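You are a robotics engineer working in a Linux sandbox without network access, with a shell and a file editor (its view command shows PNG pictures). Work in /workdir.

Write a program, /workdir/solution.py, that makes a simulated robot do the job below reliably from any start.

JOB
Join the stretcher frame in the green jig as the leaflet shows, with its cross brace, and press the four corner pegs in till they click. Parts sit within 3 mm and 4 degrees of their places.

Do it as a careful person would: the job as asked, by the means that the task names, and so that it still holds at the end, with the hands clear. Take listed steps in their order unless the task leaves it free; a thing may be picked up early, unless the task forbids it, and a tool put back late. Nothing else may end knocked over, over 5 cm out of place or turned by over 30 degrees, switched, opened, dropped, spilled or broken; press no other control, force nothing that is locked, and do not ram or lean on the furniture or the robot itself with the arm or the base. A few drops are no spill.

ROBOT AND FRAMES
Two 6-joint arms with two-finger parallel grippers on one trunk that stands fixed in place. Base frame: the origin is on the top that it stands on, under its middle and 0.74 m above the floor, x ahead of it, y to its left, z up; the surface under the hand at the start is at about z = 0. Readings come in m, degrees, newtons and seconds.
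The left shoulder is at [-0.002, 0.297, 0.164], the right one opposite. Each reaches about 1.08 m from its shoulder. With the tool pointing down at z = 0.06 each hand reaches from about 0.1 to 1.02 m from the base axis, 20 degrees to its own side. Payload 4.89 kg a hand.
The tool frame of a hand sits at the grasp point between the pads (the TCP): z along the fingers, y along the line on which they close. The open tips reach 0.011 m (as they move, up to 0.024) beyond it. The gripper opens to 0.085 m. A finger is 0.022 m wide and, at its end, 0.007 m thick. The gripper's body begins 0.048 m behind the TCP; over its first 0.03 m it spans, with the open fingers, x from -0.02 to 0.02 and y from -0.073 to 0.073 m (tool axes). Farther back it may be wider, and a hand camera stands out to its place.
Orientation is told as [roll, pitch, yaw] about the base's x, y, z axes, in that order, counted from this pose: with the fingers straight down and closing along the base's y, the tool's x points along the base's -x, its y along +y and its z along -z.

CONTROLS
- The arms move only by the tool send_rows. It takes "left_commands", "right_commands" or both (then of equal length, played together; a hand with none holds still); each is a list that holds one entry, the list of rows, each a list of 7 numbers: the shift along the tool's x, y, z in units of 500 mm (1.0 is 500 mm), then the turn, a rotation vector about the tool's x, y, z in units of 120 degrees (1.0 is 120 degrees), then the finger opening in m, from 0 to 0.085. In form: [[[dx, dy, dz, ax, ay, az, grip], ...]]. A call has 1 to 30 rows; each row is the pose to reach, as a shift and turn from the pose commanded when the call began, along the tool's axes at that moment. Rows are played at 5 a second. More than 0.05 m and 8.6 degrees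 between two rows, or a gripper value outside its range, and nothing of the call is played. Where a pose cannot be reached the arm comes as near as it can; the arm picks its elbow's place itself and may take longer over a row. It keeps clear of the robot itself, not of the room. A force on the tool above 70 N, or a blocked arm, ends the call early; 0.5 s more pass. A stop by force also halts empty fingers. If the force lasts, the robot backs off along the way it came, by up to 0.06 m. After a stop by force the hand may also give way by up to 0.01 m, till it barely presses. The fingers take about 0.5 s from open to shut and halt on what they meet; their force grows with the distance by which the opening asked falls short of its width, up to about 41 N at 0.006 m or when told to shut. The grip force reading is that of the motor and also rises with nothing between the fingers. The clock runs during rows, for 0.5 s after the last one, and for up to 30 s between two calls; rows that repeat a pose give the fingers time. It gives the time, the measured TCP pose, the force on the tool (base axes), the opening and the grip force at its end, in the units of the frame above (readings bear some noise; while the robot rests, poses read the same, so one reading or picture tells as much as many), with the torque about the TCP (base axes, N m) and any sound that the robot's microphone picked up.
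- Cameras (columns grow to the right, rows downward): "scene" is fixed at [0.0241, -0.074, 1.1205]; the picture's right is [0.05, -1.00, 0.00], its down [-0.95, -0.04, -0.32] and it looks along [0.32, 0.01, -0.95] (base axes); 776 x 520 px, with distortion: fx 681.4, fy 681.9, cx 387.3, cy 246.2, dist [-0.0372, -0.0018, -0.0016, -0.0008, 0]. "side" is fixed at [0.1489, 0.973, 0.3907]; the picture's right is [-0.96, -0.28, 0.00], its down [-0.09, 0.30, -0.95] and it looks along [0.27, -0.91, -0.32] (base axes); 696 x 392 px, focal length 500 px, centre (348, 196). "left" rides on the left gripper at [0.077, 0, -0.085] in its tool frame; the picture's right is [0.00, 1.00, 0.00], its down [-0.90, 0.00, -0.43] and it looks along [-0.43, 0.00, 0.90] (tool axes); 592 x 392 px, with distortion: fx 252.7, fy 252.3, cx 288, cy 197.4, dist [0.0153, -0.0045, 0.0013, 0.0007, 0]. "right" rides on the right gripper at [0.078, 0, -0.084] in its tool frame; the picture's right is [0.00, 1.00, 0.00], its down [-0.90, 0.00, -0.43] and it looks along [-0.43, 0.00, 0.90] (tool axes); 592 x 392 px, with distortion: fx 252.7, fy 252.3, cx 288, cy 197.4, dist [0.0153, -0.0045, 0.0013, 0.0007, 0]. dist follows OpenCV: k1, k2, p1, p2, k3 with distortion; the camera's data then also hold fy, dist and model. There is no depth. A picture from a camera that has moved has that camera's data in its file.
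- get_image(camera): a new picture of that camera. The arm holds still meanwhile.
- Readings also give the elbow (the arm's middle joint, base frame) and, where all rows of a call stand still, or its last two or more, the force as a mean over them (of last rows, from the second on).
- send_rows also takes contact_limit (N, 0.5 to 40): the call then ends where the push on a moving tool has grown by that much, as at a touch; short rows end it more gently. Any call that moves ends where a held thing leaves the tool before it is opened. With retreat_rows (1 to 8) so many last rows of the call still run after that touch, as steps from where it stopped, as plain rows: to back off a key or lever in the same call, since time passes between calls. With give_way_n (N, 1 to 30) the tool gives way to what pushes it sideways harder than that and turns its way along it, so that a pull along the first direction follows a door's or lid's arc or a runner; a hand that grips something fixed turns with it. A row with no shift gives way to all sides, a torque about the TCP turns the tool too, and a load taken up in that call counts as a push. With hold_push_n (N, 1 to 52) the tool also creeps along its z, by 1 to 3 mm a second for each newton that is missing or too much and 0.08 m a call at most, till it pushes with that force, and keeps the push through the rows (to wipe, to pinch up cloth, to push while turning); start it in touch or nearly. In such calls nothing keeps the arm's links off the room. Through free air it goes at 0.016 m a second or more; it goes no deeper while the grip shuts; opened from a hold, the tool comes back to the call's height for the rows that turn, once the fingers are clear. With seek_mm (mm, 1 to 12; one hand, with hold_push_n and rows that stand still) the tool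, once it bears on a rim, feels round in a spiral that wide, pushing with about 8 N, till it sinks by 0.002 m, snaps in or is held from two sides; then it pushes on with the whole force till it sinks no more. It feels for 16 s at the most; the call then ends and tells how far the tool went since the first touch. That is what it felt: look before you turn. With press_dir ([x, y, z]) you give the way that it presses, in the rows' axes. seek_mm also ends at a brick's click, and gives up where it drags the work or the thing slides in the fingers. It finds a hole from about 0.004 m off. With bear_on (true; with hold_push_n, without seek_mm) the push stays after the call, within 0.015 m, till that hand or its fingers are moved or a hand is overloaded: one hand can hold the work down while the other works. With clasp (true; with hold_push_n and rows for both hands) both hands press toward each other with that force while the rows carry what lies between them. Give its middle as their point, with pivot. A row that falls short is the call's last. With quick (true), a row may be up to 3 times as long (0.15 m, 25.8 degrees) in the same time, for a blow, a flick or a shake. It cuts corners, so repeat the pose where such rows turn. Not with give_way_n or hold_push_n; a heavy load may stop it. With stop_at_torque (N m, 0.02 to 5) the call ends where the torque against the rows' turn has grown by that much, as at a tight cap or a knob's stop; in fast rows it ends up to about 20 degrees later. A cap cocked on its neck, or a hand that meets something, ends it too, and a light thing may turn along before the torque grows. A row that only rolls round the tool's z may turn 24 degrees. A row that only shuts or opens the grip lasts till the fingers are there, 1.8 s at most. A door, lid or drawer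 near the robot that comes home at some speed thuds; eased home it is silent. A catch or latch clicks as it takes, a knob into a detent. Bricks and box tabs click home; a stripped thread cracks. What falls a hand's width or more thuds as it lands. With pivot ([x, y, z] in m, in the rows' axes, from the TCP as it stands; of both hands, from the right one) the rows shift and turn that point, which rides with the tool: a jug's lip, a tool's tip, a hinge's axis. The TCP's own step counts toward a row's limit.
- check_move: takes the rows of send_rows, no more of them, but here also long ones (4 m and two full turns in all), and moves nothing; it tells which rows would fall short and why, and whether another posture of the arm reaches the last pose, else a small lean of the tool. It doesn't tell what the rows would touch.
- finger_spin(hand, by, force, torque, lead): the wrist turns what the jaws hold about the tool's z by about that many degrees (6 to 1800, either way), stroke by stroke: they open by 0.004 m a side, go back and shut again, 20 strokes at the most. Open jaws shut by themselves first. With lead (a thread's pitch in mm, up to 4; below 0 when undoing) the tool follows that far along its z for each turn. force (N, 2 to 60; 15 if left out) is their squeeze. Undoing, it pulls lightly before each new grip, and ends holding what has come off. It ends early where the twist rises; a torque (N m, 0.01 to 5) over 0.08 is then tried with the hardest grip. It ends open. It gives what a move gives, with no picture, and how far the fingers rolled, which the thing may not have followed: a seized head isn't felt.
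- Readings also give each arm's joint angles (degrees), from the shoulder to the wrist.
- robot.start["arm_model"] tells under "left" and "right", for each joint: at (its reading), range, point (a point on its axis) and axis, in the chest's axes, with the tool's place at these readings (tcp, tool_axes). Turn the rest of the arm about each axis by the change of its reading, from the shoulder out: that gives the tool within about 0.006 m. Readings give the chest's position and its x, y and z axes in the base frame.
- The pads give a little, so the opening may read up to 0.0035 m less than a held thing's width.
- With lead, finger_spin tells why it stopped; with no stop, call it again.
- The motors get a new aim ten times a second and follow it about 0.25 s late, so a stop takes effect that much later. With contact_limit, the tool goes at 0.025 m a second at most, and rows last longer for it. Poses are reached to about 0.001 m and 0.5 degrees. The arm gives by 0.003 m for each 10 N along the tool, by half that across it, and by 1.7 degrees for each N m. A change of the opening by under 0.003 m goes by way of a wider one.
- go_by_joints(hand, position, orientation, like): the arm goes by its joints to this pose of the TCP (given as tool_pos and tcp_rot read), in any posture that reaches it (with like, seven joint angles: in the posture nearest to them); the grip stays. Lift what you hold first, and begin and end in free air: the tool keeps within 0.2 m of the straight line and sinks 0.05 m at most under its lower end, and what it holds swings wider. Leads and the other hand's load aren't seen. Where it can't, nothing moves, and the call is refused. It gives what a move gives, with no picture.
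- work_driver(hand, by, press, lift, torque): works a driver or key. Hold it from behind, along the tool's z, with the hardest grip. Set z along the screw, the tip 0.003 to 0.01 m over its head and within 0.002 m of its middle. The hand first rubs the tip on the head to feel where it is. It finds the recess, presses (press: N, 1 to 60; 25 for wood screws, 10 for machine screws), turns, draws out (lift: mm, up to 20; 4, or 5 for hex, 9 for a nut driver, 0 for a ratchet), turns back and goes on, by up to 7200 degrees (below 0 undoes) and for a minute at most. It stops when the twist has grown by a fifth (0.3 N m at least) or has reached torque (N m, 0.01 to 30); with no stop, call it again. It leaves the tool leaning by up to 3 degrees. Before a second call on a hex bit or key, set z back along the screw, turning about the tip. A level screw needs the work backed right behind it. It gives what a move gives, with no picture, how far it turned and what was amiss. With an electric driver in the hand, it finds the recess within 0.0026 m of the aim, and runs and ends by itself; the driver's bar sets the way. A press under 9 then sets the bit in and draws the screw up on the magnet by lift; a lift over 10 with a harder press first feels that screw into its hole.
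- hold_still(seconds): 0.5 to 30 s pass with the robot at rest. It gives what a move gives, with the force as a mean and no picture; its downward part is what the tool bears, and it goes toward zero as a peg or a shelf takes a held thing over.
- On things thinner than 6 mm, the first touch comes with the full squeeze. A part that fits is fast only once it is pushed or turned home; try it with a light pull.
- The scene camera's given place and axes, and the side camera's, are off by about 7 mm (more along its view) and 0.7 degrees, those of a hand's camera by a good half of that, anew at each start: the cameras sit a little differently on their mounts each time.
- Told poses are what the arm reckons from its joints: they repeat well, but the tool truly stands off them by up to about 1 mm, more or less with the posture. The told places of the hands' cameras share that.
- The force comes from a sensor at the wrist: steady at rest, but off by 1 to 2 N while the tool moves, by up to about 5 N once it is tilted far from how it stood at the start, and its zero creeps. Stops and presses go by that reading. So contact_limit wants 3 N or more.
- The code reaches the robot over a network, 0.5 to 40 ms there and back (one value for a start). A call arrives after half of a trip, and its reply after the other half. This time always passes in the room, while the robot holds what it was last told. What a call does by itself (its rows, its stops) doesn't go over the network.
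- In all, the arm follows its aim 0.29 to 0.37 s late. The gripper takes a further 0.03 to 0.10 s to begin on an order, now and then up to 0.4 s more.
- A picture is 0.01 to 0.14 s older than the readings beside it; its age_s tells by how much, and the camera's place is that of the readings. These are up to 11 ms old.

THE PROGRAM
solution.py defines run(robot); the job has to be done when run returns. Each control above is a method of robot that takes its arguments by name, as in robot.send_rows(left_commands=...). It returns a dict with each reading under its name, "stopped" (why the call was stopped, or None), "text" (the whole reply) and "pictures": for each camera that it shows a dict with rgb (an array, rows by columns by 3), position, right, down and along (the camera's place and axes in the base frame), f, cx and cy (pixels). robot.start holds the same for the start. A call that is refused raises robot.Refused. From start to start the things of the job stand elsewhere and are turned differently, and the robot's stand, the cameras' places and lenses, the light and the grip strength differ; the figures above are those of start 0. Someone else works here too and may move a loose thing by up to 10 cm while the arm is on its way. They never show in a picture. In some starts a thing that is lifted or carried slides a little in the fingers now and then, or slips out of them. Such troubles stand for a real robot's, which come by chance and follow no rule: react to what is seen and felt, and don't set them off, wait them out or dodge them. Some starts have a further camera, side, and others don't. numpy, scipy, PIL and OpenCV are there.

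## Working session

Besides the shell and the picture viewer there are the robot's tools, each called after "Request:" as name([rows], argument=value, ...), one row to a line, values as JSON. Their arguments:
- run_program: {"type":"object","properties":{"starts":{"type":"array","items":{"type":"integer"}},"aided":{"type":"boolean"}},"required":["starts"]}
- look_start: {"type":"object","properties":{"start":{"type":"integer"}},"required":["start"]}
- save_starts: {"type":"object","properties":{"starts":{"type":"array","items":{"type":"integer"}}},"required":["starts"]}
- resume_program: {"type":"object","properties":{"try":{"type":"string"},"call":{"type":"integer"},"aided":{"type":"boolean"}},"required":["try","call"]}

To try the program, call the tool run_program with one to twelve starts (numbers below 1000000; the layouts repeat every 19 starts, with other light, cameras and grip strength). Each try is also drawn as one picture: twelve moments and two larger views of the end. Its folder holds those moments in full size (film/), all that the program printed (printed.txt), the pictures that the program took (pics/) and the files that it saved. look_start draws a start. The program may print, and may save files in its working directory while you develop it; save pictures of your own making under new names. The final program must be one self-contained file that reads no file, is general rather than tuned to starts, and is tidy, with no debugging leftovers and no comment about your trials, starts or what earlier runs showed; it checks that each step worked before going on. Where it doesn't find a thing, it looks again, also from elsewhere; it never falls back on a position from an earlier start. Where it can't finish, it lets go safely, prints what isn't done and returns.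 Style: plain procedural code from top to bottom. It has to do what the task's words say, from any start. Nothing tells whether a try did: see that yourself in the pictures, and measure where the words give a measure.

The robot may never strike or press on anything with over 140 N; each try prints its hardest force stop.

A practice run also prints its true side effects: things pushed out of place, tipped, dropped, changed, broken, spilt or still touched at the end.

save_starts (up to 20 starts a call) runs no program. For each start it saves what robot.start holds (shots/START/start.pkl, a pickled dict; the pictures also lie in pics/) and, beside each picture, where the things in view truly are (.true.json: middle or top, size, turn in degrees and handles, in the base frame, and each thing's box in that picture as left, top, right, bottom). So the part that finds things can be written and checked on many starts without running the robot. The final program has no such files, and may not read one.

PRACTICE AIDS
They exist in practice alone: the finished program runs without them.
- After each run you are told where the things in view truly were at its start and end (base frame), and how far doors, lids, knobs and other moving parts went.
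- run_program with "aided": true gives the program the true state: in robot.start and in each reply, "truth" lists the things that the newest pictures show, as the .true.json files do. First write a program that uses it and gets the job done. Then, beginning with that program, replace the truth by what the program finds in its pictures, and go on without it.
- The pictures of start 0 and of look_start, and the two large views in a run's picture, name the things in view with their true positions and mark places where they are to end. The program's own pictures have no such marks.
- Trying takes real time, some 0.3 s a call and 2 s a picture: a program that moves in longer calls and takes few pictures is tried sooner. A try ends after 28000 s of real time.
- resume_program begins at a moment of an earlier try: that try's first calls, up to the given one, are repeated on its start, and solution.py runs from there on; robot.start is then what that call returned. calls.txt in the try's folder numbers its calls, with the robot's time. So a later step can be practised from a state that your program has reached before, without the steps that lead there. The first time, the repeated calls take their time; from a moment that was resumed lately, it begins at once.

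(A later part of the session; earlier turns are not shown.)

```bash
cd /workdir && cat src/p5_parts.py src/p6_grasps.py
```

```text
# ---------------------------------------------------------------- finding the loose parts

PART_COUNTS = ((LONG_BAR, 2), (BRACE, 1), (SHORT_BAR, 2), (PEG, 4))
SEARCH_STEP, SEARCH_HEIGHT, DIRECTIONS = 0.0025, 0.025, 8
RESTING_HEIGHTS = (-0.005, 0.0, 0.014, 0.024, 0.034, 0.052)
FAIR_FIT, GOOD_FIT = 0.58, 0.75


def edge_maps(rgb, usable):
    """For each direction of the normal: near 1 on an edge, near 0 a few pixels away from any."""
    across, down = (cv2.Sobel(rgb, -1, *order, ksize=1) for order in ((1, 0), (0, 1)))
    xx, xy, yy = (np.mean(a * b, axis=-1) for a, b in ((across, across), (across, down), (down, down)))
    strength, angle = np.sqrt(xx + yy) / (rgb.mean(axis=-1) + 25), np.arctan2(2 * xy, xx - yy) / 2
    here = np.indices(strength.shape)[::-1].transpose(1, 2, 0)
    step = np.stack([np.cos(angle), np.sin(angle)], axis=-1)
    crest = (strength >= read_at(strength, here + step)) & (strength >= read_at(strength, here - step))
    trust = np.clip((strength - 0.03) / 0.05, 0, 1) * crest * (usable > 0.9)
    maps = []
    for k in range(DIRECTIONS):
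        edges = (trust * np.clip(np.cos(2 * angle - 2 * np.pi * k / DIRECTIONS) * 4 - 2.5, 0, 1)).astype(np.float32)
        spread = [weight * cv2.dilate(edges, cv2.getStructuringElement(cv2.MORPH_ELLIPSE, (size, size)))
                  for size, weight in ((1, 1.0), (3, 0.85), (5, 0.55), (7, 0.25))]
        maps.append(np.max(spread, axis=0))
    return np.stack(maps, axis=-1)


def rough_scores(views, shape, poses):
    """For each pose of the shape, by how much its edge samples find edges in the views."""
    samples, scores = shape.samples, np.zeros(len(poses))
    for view in views:
        if view.edges is None:
            view.edges = (edge_maps(view.rgb, view.free) - 0.35 * view.free[..., None]).astype(np.float16)
        local = (inverse(camera_pose(view)) @ poses).astype(np.float32)
        which, sample = np.nonzero(facing_samples(samples, inverse(local)[:, :3, 3]))
        pixels, ahead = (to_pixels(view, apply(local, samples[:, 0] + step * samples[:, 1])[which, sample])
                         for step in (0, 0.001))
        direction = np.arctan2(*(ahead - pixels).T[::-1]) * DIRECTIONS / np.pi + DIRECTIONS / 2
        column, row = np.clip(pixels.round(), 0, np.array(view.free.shape[::-1]) - 1).astype(int).T
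        scores += np.bincount(which, view.edges[row, column, direction.round().astype(int) % DIRECTIONS], len(poses))
    return scores


def seen_from_above(world, view, centre, radius):
    """The view drawn on a level grid: the grid's points, colours, and where a new part could show."""
    unexplained, eye = view.free.copy(), camera_pose(view)[:3, 3]
    for item in known_things(world):
        samples = visible_samples(view, item, [])
        ends = [project(view, apply(item.pose, samples[:, 0] + step * samples[:, 1])) for step in (-0.011, 0.011)]
        cv2.polylines(unexplained, list(np.stack(ends, axis=1).round().astype(np.int32)), False, 0, 5)
    for step in (0.02, SEARCH_STEP):
        ticks = np.arange(-radius, radius, step)
        grid = np.stack(np.meshgrid(centre[0] + ticks, centre[1] + ticks, [SEARCH_HEIGHT]), axis=-1)[:, :, 0]
        pixels, back = project(view, grid), inverse(world.leaflet.pose)
        usable = ~rays_hit(apply(back, grid.reshape(-1, 3)), apply(back, eye), LEAFLET.boxes, behind=True)
        usable = usable.reshape(grid.shape[:2]) & on_the_table(world, grid) & (unit(eye - grid)[..., 2] > 0.6)
        usable = usable * read_at(unexplained, pixels)
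        if step > SEARCH_STEP and usable.any():
            centre = (grid[usable > 0].min(axis=0) + grid[usable > 0].max(axis=0)) / 2
            radius = min(radius, length(grid[usable > 0] - centre).max() + 0.02)
    return grid, read_at(view.rgb, pixels), usable


def on_the_table(world, points):
    x, y = points[..., 0], points[..., 1]
    return (x > -0.05) & (x < world.far_wall - 0.025) & (y > world.right_wall + 0.04) & (y < world.board.pose[1, 3] + 0.68)


def peaks_of(scores, size, least):
    return np.nonzero((scores >= cv2.dilate(scores, np.ones((size, size)))) & (scores > least))


def peg_hints(grid, rgb, usable):
    """Small reddish spots, as (score, shapes, points)."""
    redness = np.log((rgb[..., 0] + 10) / (rgb[..., 1] + 10)).clip(0.15)
    spots = cv2.GaussianBlur(redness, (0, 0), 1.5) - cv2.GaussianBlur(redness, (0, 0), 6)
    scores = spots * cv2.GaussianBlur(usable, (0, 0), 2)
    return [(scores[k] * 4, (PEG,), grid[k][None]) for k in zip(*peaks_of(scores, 9, 0.06))]


def bar_hints(grid, rgb, usable):
    """Pairs of long parallel edges with cross edges at their ends, as (score, shapes, both ends)."""
    maps, size = cv2.split(edge_maps(rgb, usable)), len(grid)
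    hints = []
    for angle in np.arange(0, 180, 2.5):
        rotation = cv2.getRotationMatrix2D((size / 2, size / 2), angle, 1)
        ends, sides = (cv2.warpAffine(maps[(round(angle * DIRECTIONS / 180) + k) % DIRECTIONS], rotation, (size, size))
                       for k in (0, DIRECTIONS // 2))
        ends = cv2.dilate(cv2.blur(ends, (1, 7)), np.ones((1, 5)))
        for shapes in ((LONG_BAR,), (SHORT_BAR, BRACE)):
            half = round(shapes[0].bounds[1, 0] / SEARCH_STEP)
            lines = cv2.blur(sides, (2 * half, 1))
            scores = np.max([np.minimum(np.roll(lines, gap, 0), np.roll(lines, -gap, 0)) for gap in (4, 5, 6, 7)], axis=0)
            scores *= 0.6 + 0.25 * (np.roll(ends, half, 1) + np.roll(ends, -half, 1))
            for row, column in zip(*peaks_of(scores, 21, 0.3)):
                spot = grid[0, 0] + SEARCH_STEP * np.append(cv2.invertAffineTransform(rotation) @ (column, row, 1), 0)
                hints.append((scores[row, column], shapes, spot + np.outer((-1, 1), radial(angle)) * half * SEARCH_STEP))
    return hints


def on_sight_line(eye, point, height):
    return eye + (point - eye) * (height - eye[2]) / (point[2] - eye[2])


def guesses_for(shape, eye, points):
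    """The ways in which the shape could lie so that it shows at the points."""
    guesses = []
    if shape is PEG:
        stances = [(np.eye(4), SHAFT_LENGTH), (turn("x", 180), HEAD_HEIGHT)]
        stances += [(turn("z", angle) @ turn("x", 90), HEAD_RADIUS) for angle in range(0, 360, 30)]
        for (rotation, height), base in product(stances, RESTING_HEIGHTS[1:]):
            head = on_sight_line(eye, points[0], base + height + rotation[2, 2] * 0.004)
            guesses.append(pose(head) @ rotation @ shift(z=-0.004))
        return np.array(guesses)
    for roll, bases in product(range(0, 360, 45), product(RESTING_HEIGHTS, repeat=2)):
        half = np.abs(radial(roll)[:2]) @ shape.bounds[1, :0:-1]
        first, second = (on_sight_line(eye, point, base + 1.6 * half) - 0.6 * half * UP for point, base in zip(points, bases))
        along = unit(second - first)
        across = unit(np.cross(UP, along))
        guesses.append(pose((first + second) / 2, np.transpose([along, across, np.cross(along, across)])) @ turn("x", roll))
    return np.array(guesses)


def likely_poses(views, shape, guesses):
    """The best few different poses, from a random search round the guesses."""
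    generator = np.random.default_rng(0)
    spread = np.array((0.002, 0.002, 0.002, 0.1, 0.1, 0) if shape is PEG else (0.006, 0.004, 0.003, 0.06, 0.01, 0.015))
    for copies, keep, scale in ((5, 40, 1.0), (15, 30, 0.7), (15, 30, 0.4)):
        twists = generator.normal(0, 1, (len(guesses) * copies, 6)) * spread * scale
        twists[::copies] = 0
        nudges = np.tile(np.eye(4), (len(twists), 1, 1))
        nudges[:, :3, :3], nudges[:, :3, 3] = Rotation.from_rotvec(twists[:, 3:]).as_matrix(), twists[:, :3]
        guesses = np.repeat(guesses, copies, axis=0) @ nudges
        guesses = guesses[np.argsort(-rough_scores(views, shape, guesses))]
        stance = np.round(guesses[:, :3, 2] * 1.4) @ (1, 3, 9)
        rank = np.array([np.sum(stance[:k] == stance[k]) for k in range(len(guesses))])
        guesses, rank = guesses[rank < keep // 4][:keep], rank[rank < keep // 4][:keep]
    return guesses[rank == 0][:3]


def best_views(views, item, count):
    """The views that show the item best."""
    points = apply(item.pose, item.shape.samples[::5, 0])

    def worth(view):
        sight = camera_pose(view)[:3, 3] - item.pose[:3, 3]
        return read_at(view.free, project(view, points)).mean() * np.sqrt(view.focal[0] / length(sight)) * sight[2] / length(sight)
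    ranked = sorted(views, key=worth, reverse=True)[:count]
    return [view for view in ranked if worth(view) > 0.35 * worth(ranked[0])]


def lying_spread(part):
    """How the pose of a resting part may be wrong: hardly at all in height and slope if it lies flat."""
    upright = np.abs(part.pose[2, :3])
    if upright.max() < 0.9999:
        return np.array([0.01, 0.01, 0.01, 0.05, 0.05, 0.05])
    return np.concatenate([np.where(upright > 0.9, 0.0002, 0.01), np.where(upright > 0.9, 0.15, 0.002)])


def lay_flat(world, part):
    """Puts a part that nearly lies flat on something exactly so. Tells whether it rests on anything."""
    others, surface = known_things(world, part), part.shape.surface
    axis = np.abs(part.pose[2, :3]).argmax()
    top = part.pose[:3, axis] * np.sign(part.pose[2, axis])
    if part.shape is PEG and axis < 2:
        top = unit(UP - part.pose[2, 2] * part.pose[:3, 2])
        part.pose = pose(part.pose[:3, 3], np.transpose([top, np.cross(part.pose[:3, 2], top), part.pose[:3, 2]]))
    level = pose(part.pose[:3, 3], Rotation.from_rotvec(np.cross(top, UP)).as_matrix() @ part.pose[:3, :3])
    drops = np.arange(-0.006, 0.0061, 0.0005)
    gaps = distance_to_things(apply(level, surface) + drops[:, None, None] * UP, others).min(axis=1)
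    swing = length(apply(level, surface) - apply(part.pose, surface)).max()
    if swing < 0.0045 and gaps[0] < 0 < gaps[-1]:
        part.pose = shift(z=np.interp(0, np.maximum.accumulate(gaps), drops)) @ level
        return True
    points = apply(part.pose, surface)
    gaps = distance_to_things(points, others)
    return abs(gaps.min()) < 0.0045 and np.ptp(points[gaps < 0.0045, 2]) > 0.006


def follow_hint(world, views, eye, shapes, points):
    """The part that explains a hint best, or None."""
    found, others = [], known_things(world)
    for shape in shapes:
        guesses = guesses_for(shape, eye, points)
        chosen = best_views(views, thing(shape, guesses[7]), 4)
        for place in likely_poses(chosen[:3], shape, guesses) if len(chosen) > 1 else ():
            part = thing(shape, place)
            if refit(chosen, part, others, reaches=(4, 3, 2))[0] > 0.4 and lay_flat(world, part):
                part.fit, count = refit(chosen, part, others, lying_spread(part), (3, 2))
                part.merit = (part.fit - 0.45) * count
                lay_flat(world, part)
                found += [part] if part.fit > FAIR_FIT and part.merit > 12 else []
    return max(found, key=lambda part: part.merit, default=None)


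def is_missing(world, shape):
    have = [part for part in world.joined + world.loose + list(world.held.values()) if part and part.shape is shape]
    return any(kind is shape and len(have) < count for kind, count in PART_COUNTS)


def is_taken(world, points):
    """Whether a known part lies at one of the points."""
    return any(box_distance(apply(inverse(part.pose), points), part.shape.boxes).min() < 0.004
               for part in world.loose + world.joined)


def search_views(world, views, centre, radius, more_views=()):
    """Adds the missing parts that the views show round the centre to the loose parts."""
    hints = []
    for view in views:
        above = seen_from_above(world, view, centre, radius)
        bars = bar_hints(*above) if any(is_missing(world, shape) for shape in (LONG_BAR, SHORT_BAR, BRACE)) else []
        hints += [(*hint, camera_pose(view)[:3, 3]) for hint in peg_hints(*above) + bars]
    tried, doubtful = [], []
    for _, shapes, points, eye in sorted(hints, key=lambda hint: -hint[0]):
        middle = points.mean(axis=0)
        repeats = [other for kinds, spot, other in tried if kinds[0] is shapes[0] and length(spot - middle) < 0.03]
        if (not any(is_missing(world, shape) for shape in shapes) or len(tried) > 36 or len(repeats) > 1
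                or any(length(other - eye) < 0.01 for other in repeats)
                or is_taken(world, np.array([on_sight_line(eye, middle, z) for z in np.arange(0, 0.07, 0.005)]))):
            continue
        tried.append((shapes, middle, eye))
        part = follow_hint(world, [*views, *more_views], eye, shapes, points)
        if part and part.fit > GOOD_FIT and is_missing(world, part.shape) and not is_taken(world, part.pose[None, :3, 3]):
            world.loose.append(part)
            dbg("found", part.shape.name, part.pose[:3, 3], part.pose[2, :3].round(2), "%.2f" % part.fit)
        elif part:
            doubtful.append(part)
    for part in sorted(doubtful, key=lambda part: -part.fit):
        if is_missing(world, part.shape) and not is_taken(world, part.pose[None, :3, 3]):
            world.loose.append(part)
            dbg("doubtful", part.shape.name, part.pose[:3, 3], part.pose[2, :3].round(2), "%.2f" % part.fit)


def part_points(part):
    low, high = part.shape.bounds[:, 0] * 1.15
    return apply(part.pose, [(x, y, 0) for x in np.linspace(low, high, 7) for y in (-0.02, 0.02)])


def forget_moved_parts(world, views):
    """Strikes out the loose parts that the views should show and do not."""
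    for part in list(world.loose):
        trial = thing(part.shape, part.pose)
        share, count = refit(views, trial, known_things(world, part), lying_spread(part) * 0.3, (5, 3, 2))
        if share < 0.4 and count > (14 if part.shape is PEG else 35):
            world.loose = [other for other in world.loose if other is not part]
            world.lost.append(part)
            dbg("forgot", part.shape.name, part.pose[:3, 3], "%.2f" % share, count)


def search_round(world, centre, reach, distance):
    """Looks at a place from two sides and brings the loose parts there up to date."""
    views = []
    for _ in range(2):
        views.append(look_at(world, patch(shift(*centre[:2], 0.02), reach, reach), distance, views))
    forget_moved_parts(world, views)
    search_views(world, views, centre, reach + 0.2)


def survey(world, earlier, distance):
    """Looks over the table, zone by zone, and finds the loose parts."""
    views = []
    for x, y, half_x, half_y in ((0.02, 0.38, 0.2, 0.2), (0.08, -0.38, 0.18, 0.2), (-0.16, -0.22, 0.1, 0.22)):
        for _ in range(2):
            views.append(look_at(world, patch(world.board.pose @ shift(x, y), half_x, half_y), distance, views))
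    views.append(take_view(world, "scene"))
    if earlier:
        refine_cameras(world, earlier + views)
    forget_moved_parts(world, views[-1:])
    search_views(world, views, world.board.pose[:3, 3], 0.7, earlier)


def search_for_lost(world):
    """Looks round the places from which parts have gone."""
    while world.lost:
        part = world.lost.pop()
        for reach, distance in ((0.08, 0.2), (0.17, 0.3)):
            if is_missing(world, part.shape):
                search_round(world, part.pose[:3, 3], reach, distance)
        dbg("searched for", part.shape.name, part.pose[:3, 3], "still missing" if is_missing(world, part.shape) else "found")


def search_everywhere(world, shape):
    """Looks for a missing part all over the table, and then piece by piece."""
    survey(world, [], 0.26)
    for y, x in product((-0.22, 0, -0.46, 0.22, 0.46), (-0.02, -0.22, 0.2)):
        spot = apply(world.board.pose, (x, y, 0))
        if is_missing(world, shape) and on_the_table(world, spot) and (x < 0.1 or abs(y) > 0.2):
            search_round(world, spot, 0.12, 0.22)
    if is_missing(world, shape):
        raise Setback("a %s cannot be found" % shape.name)


def look_closely(world, old):
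    """Measures a loose part anew from close by, and what lies round it. None if it has gone."""
    shape, views = old.shape, []
    for _ in range(2):
        views.append(look_at(world, part_points(old), 0.17 if shape is PEG else 0.2, views))
    world.loose = [part for part in world.loose if part is not old]
    forget_moved_parts(world, views)
    ends = [(0, 0, 0.004)] if shape is PEG else [(x, 0, 0.003) for x in shape.bounds[:, 0]]
    part = follow_hint(world, views, camera_pose(views[-1])[:3, 3], (shape,), apply(old.pose, ends))
    if part and part.fit > 0.65 and not is_taken(world, part.pose[None, :3, 3]):
        part.tries = old.tries + 1
        world.loose.append(part)
    else:
        dbg("not confirmed", shape.name, old.pose[:3, 3], part and part.fit, views[0].number)
        part = None
        world.lost.append(old)
    if any(is_missing(world, kind) for kind, _ in PART_COUNTS):
        search_views(world, views, old.pose[:3, 3], 0.3)
    return part


# ---------------------------------------------------------------- choosing grasps
# A grasp is the tool's pose in the part's frame, the width between the pads, and a cost.

def pad_pose(width, pitch, lowest, corner=0.0):
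    """The tool coming down z, pitched about its closing line, with its lowest corner at a height."""
    slant = np.sin(np.radians(pitch))
    rise = 0.011 * abs(slant) - corner * abs(slant)
    return (shift(z=lowest + rise) @ turn("y", pitch) @ shift(x=-corner * np.sign(slant))
            @ DOWN @ shift(z=-fingertip_reach(width)))


def bar_grasps(shape):
    half_length, half_width, half_height = shape.bounds[1]
    offsets = (-0.05, -0.035, 0.035, 0.05, -0.075, 0.075) if shape is LONG_BAR else (-0.012, -0.03, -0.052, 0.012, 0.03, 0.052)
    grasps = []
    for roll, offset, pitch, depth in product((0, 90, 180, 270), offsets, (0, -15, 15, -30, 30), (0.0145, 0.0105)):
        top, width = (half_width, 2 * half_height) if roll % 180 else (half_height, 2 * half_width)
        tool = turn("x", roll) @ shift(x=offset) @ pad_pose(width, pitch, top - depth)
        x, _, z = apply(inverse(tool), (LAP * (shape is LONG_BAR) - half_length, 0, 0)) - (0.077, 0, -0.085)
        end_out_of_sight = x > 0.17 * z
        cost = abs(offset) * 10 + abs(pitch) / 25 + (depth < 0.012) + 3 * end_out_of_sight
        grasps.append(Record(pose=tool, width=width, cost=cost))
    return grasps


def peg_grasps():
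    head, shaft = 2 * HEAD_RADIUS, 2 * SHAFT_RADIUS
    grasps = [Record(pose=pad_pose(head, pitch, 0.002, abs(pitch) / 6000), width=head, cost=abs(pitch) / 15)
              for pitch in (0, -10, 10, -20, 20, -30, 30)]
    grasps += [Record(pose=pad_pose(head, pitch, -0.0048), width=head, cost=4.0) for pitch in (-55, 55)]
    grasps += [Record(pose=turn("y", 180) @ pad_pose(shaft, pitch, 0.004, abs(pitch) / 6000), width=shaft, cost=abs(pitch) / 15)
               for pitch in (0, -15, 15, -30, 30)]
    grasps += [Record(pose=turn("y", side) @ shift(x=np.sign(side) * 0.0145) @ pad_pose(shaft, pitch, -0.0055),
                      width=shaft, cost=abs(pitch) / 10)
               for side in (-90, 90) for pitch in (0, np.sign(side) * 12)]
    grasps += [Record(pose=turn("y", side) @ shift(x=-np.sign(side) * offset) @ pad_pose(head, 0, -0.0055), width=head, cost=1.0)
               for side in (-90, 90) for offset in (-0.002, 0.0055, 0.013)]
    return grasps


MEETING_GAP = 0.09
GRASPS = {shape.name: peg_grasps() if shape is PEG else bar_grasps(shape) for shape, _ in PART_COUNTS}


def same_poses(shape, place):
    """The poses in which the shape fills the same space."""
    return place @ np.array([turn("z", angle) for angle in range(0, 360, 15 if shape is PEG else 180)])


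def gripper_points(opening):
    boxes = gripper_boxes(opening)
    fingers = boxes[:, 1, 2] > -0.001
    return np.concatenate([surface_points(boxes[fingers], 0.007), surface_points(boxes[~fingers], 0.018),
                           surface_points(WRIST_AND_CAMERA, 0.018)])


def finger_room(tools, opening, things):
    """For each pose of the tool, how far the gripper stays from the table and the things."""
    return distance_to_things(apply(tools, gripper_points(opening)), things).min(axis=-1)


def raised(tool, height):
    """The tool drawn up by a height, square to its closing line so that the fingers pass the part."""
    way = unit(UP - tool[..., 2:3, 1] * tool[..., :3, 1])
    lifted = np.array(tool)
    lifted[..., :3, 3] += way * (height / np.maximum(way[..., 2], 0.5))[..., None]
    return lifted


def over(tool):
    """The pose above a grasp from which the tool can travel."""
    return raised(tool, np.maximum(TRAVEL_HEIGHT + 0.04 - tool[..., 2, 3], 0.04))


def access_costs(world, hand, shape, grasp, tools, things):
    """For each pose of the tool, the cost of coming down to it with that grasp, and the opening for it."""
    costs, openings = np.full(len(tools), np.inf), np.zeros(len(tools))
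    chosen = np.flatnonzero((tools[:, 2, 2] < -0.55) & ~np.isnan(postures_for(hand, tools)).any(axis=1))
    if not len(chosen):
        return costs, openings
    ways = np.array([tools[chosen], raised(tools[chosen], np.full(len(chosen), 0.02)), over(tools[chosen])])
    postures, load = postures_for(hand, ways), thing(shape, inverse(grasp.pose))
    rooms = [spare_room(world, hand, postures, aside, load).reshape(3, -1).min(axis=0) for aside in (RESTING, FOLDED)]
    room = np.maximum(*rooms)
    base = (1.5 * (rooms[0] < 0.002) + 40 * np.maximum(0.025 - room, 0) + 3 * (1 + tools[chosen, 2, 2])
            + 0.002 * np.abs(postures[:len(chosen), 5]) + 3 * np.maximum(-MIRROR[hand][1, 1] * tools[chosen, 1, 3], 0))
    fine = room > 0.002
    for play_each_side, penalty in ((0.007, 0), (0.003, 1.5)) if fine.any() else ():
        opening = grasp.width + 2 * play_each_side
        clear = finger_room(ways[:2, fine], opening, things).min(axis=0)
        cost = np.where(clear > 0.001, base[fine] + penalty + 400 * np.maximum(0.003 - clear, 0), np.inf)
        better = cost < costs[chosen[fine]]
        costs[chosen[fine][better]], openings[chosen[fine][better]] = cost[better], opening
    return costs, openings


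def best_access(world, hand, shape, grasp, places, things):
    """The cheapest way to hold a part with that grasp at one of the places, or None."""
    poses = np.concatenate([same_poses(shape, place) for place in places])
    costs, openings = access_costs(world, hand, shape, grasp, poses @ grasp.pose, things)
    best = costs.argmin()
    if np.isinf(costs[best]):
        return None
    return Record(hand=hand, grasp=grasp, pose=poses[best], opening=openings[best], cost=costs[best] + grasp.cost,
                  place=best * len(places) // len(poses))


def accesses(world, hand, shape, places, things):
    options = [best_access(world, hand, shape, grasp, places, things) for grasp in GRASPS[shape.name]]
    return sorted((option for option in options if option), key=lambda option: option.cost)


def gripper_thing(tool, opening):
    return thing(make_shape("gripper", np.concatenate([gripper_boxes(opening), WRIST_AND_CAMERA]), []), tool)


def plan_meeting(world, giver, shape, held, takings):
    """Where the giver should hold the part out, and how the other hand should take it; or None."""
    taker, generator, best = OTHER[giver], np.random.default_rng(0), None
    blocker = [gripper_thing(shift(z=1) @ held.pose @ shift(z=-back), held.width + 0.012) for back in (0, 0.03)]
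    pairs = []
    for taking in takings:
        grasps = same_poses(shape, np.eye(4))[::3 if shape is PEG else 1] @ taking.grasp.pose
        ways = shift(z=1) @ np.array([grasps @ shift(z=-back) for back in (0, 0.03, 0.06)])
        clear = finger_room(ways, taking.grasp.width + 0.014, blocker).min(axis=0)
        pairs += [(taking.cost + 60 * max(0.02 - room, 0), taking.grasp, grasp)
                  for room, grasp in zip(clear, grasps) if room > 0.004]
    count = 5000
    poses = np.tile(np.eye(4), (count, 1, 1))
    poses[:, :3, :3] = Rotation.from_quat(generator.normal(size=(count, 4))).as_matrix()
    poses[:, :3, 3] = generator.uniform((-0.17, -0.25, 0.12), (0.05, 0.25, 0.3), (count, 3)) + world.board.pose[:3, 3]
    for cost, grasp, taken in sorted(pairs, key=lambda pair: pair[0])[:10]:
        postures = [postures_for(hand, poses @ tool @ shift(z=-back))
                    for hand, tool in ((giver, held.pose), (taker, taken)) for back in (0, MEETING_GAP)]
        fine = np.flatnonzero(((np.array(postures) > JOINT_LOW) & (np.array(postures) < JOINT_HIGH)).all(axis=(0, 2)))[:200]
        if not len(fine):
            continue
        gives, takes = [each[fine] for each in postures[:2]], [each[fine] for each in postures[2:]]
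        room = np.min([spare_room(world, giver, each, takes[0], thing(shape, inverse(held.pose)), True) for each in gives]
                      + [spare_room(world, taker, each, gives[0], thing(shape, inverse(taken)), True) for each in takes], axis=0)
        lowest = np.min([arm_spheres(hand, each, 0.05)[0][:, 20:, 2].min(axis=1)
                         for hand, group in ((giver, gives), (taker, takes)) for each in group], axis=0)
        effort = np.abs(gives[0] - RESTING).sum(axis=1) + np.abs(takes[0] - RESTING).sum(axis=1)
        total = cost + 60 * np.maximum(0.03 - room, 0) + 0.003 * effort + 6 * poses[fine, 2, 3]
        total[(room < 0.003) | (lowest < TRAVEL_HEIGHT + 0.045)] = np.inf
        if total.min() < (best.cost if best else np.inf):
            best = Record(cost=total.min(), pose=poses[fine[total.argmin()]], taken=taken, width=grasp.width)
    return best


def plan_pick(world, part, places):
    """How to pick the part up: best so that it can go straight to a place, else by way of the other hand.

    Failing both, any grasp will do to put it down elsewhere. None if there is no grasp at all.
    """
    things = known_things(world, part)
    picks = [pick for hand in HANDS for pick in accesses(world, hand, part.shape, [part.pose], things)]
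    picks.sort(key=lambda pick: pick.cost)
    placings = {hand: accesses(world, hand, part.shape, places, things) if places and picks else [] for hand in HANDS}
    direct = [(pick.cost + placing.cost, pick) for pick in picks for placing in placings[pick.hand]
              if placing.grasp is pick.grasp]
    if direct:
        return min(direct, key=lambda option: option[0])[1]
    for pick in picks[:12]:
        if plan_meeting(world, pick.hand, part.shape, pick.grasp, placings[OTHER[pick.hand]]):
            return pick
    return picks[0] if picks else None


def plan_press(world, point, things):
    """The hand, and the pose of its tool, to press on a point with closed fingers."""
    presses = [Record(pose=pad_pose(0.0, pitch, 0.0), width=0.0, cost=abs(pitch) / 6) for pitch in (0, -12, 12)]
    options = []
    for hand, press in product(HANDS, presses):
        tools = same_poses(PEG, shift(*point)) @ press.pose
        effort = np.abs(postures_for(hand, tools) - posture(world, hand)).sum(axis=1) / 150
        costs = access_costs(world, hand, PEG, press, tools, things)[0] + press.cost + np.nan_to_num(effort)
        options.append((costs.min(), hand, tools[costs.argmin()]))
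    cost, hand, tool = min(options, key=lambda option: option[0])
    if np.isinf(cost):
        raise Setback("no hand can press there")
    return hand, tool
```

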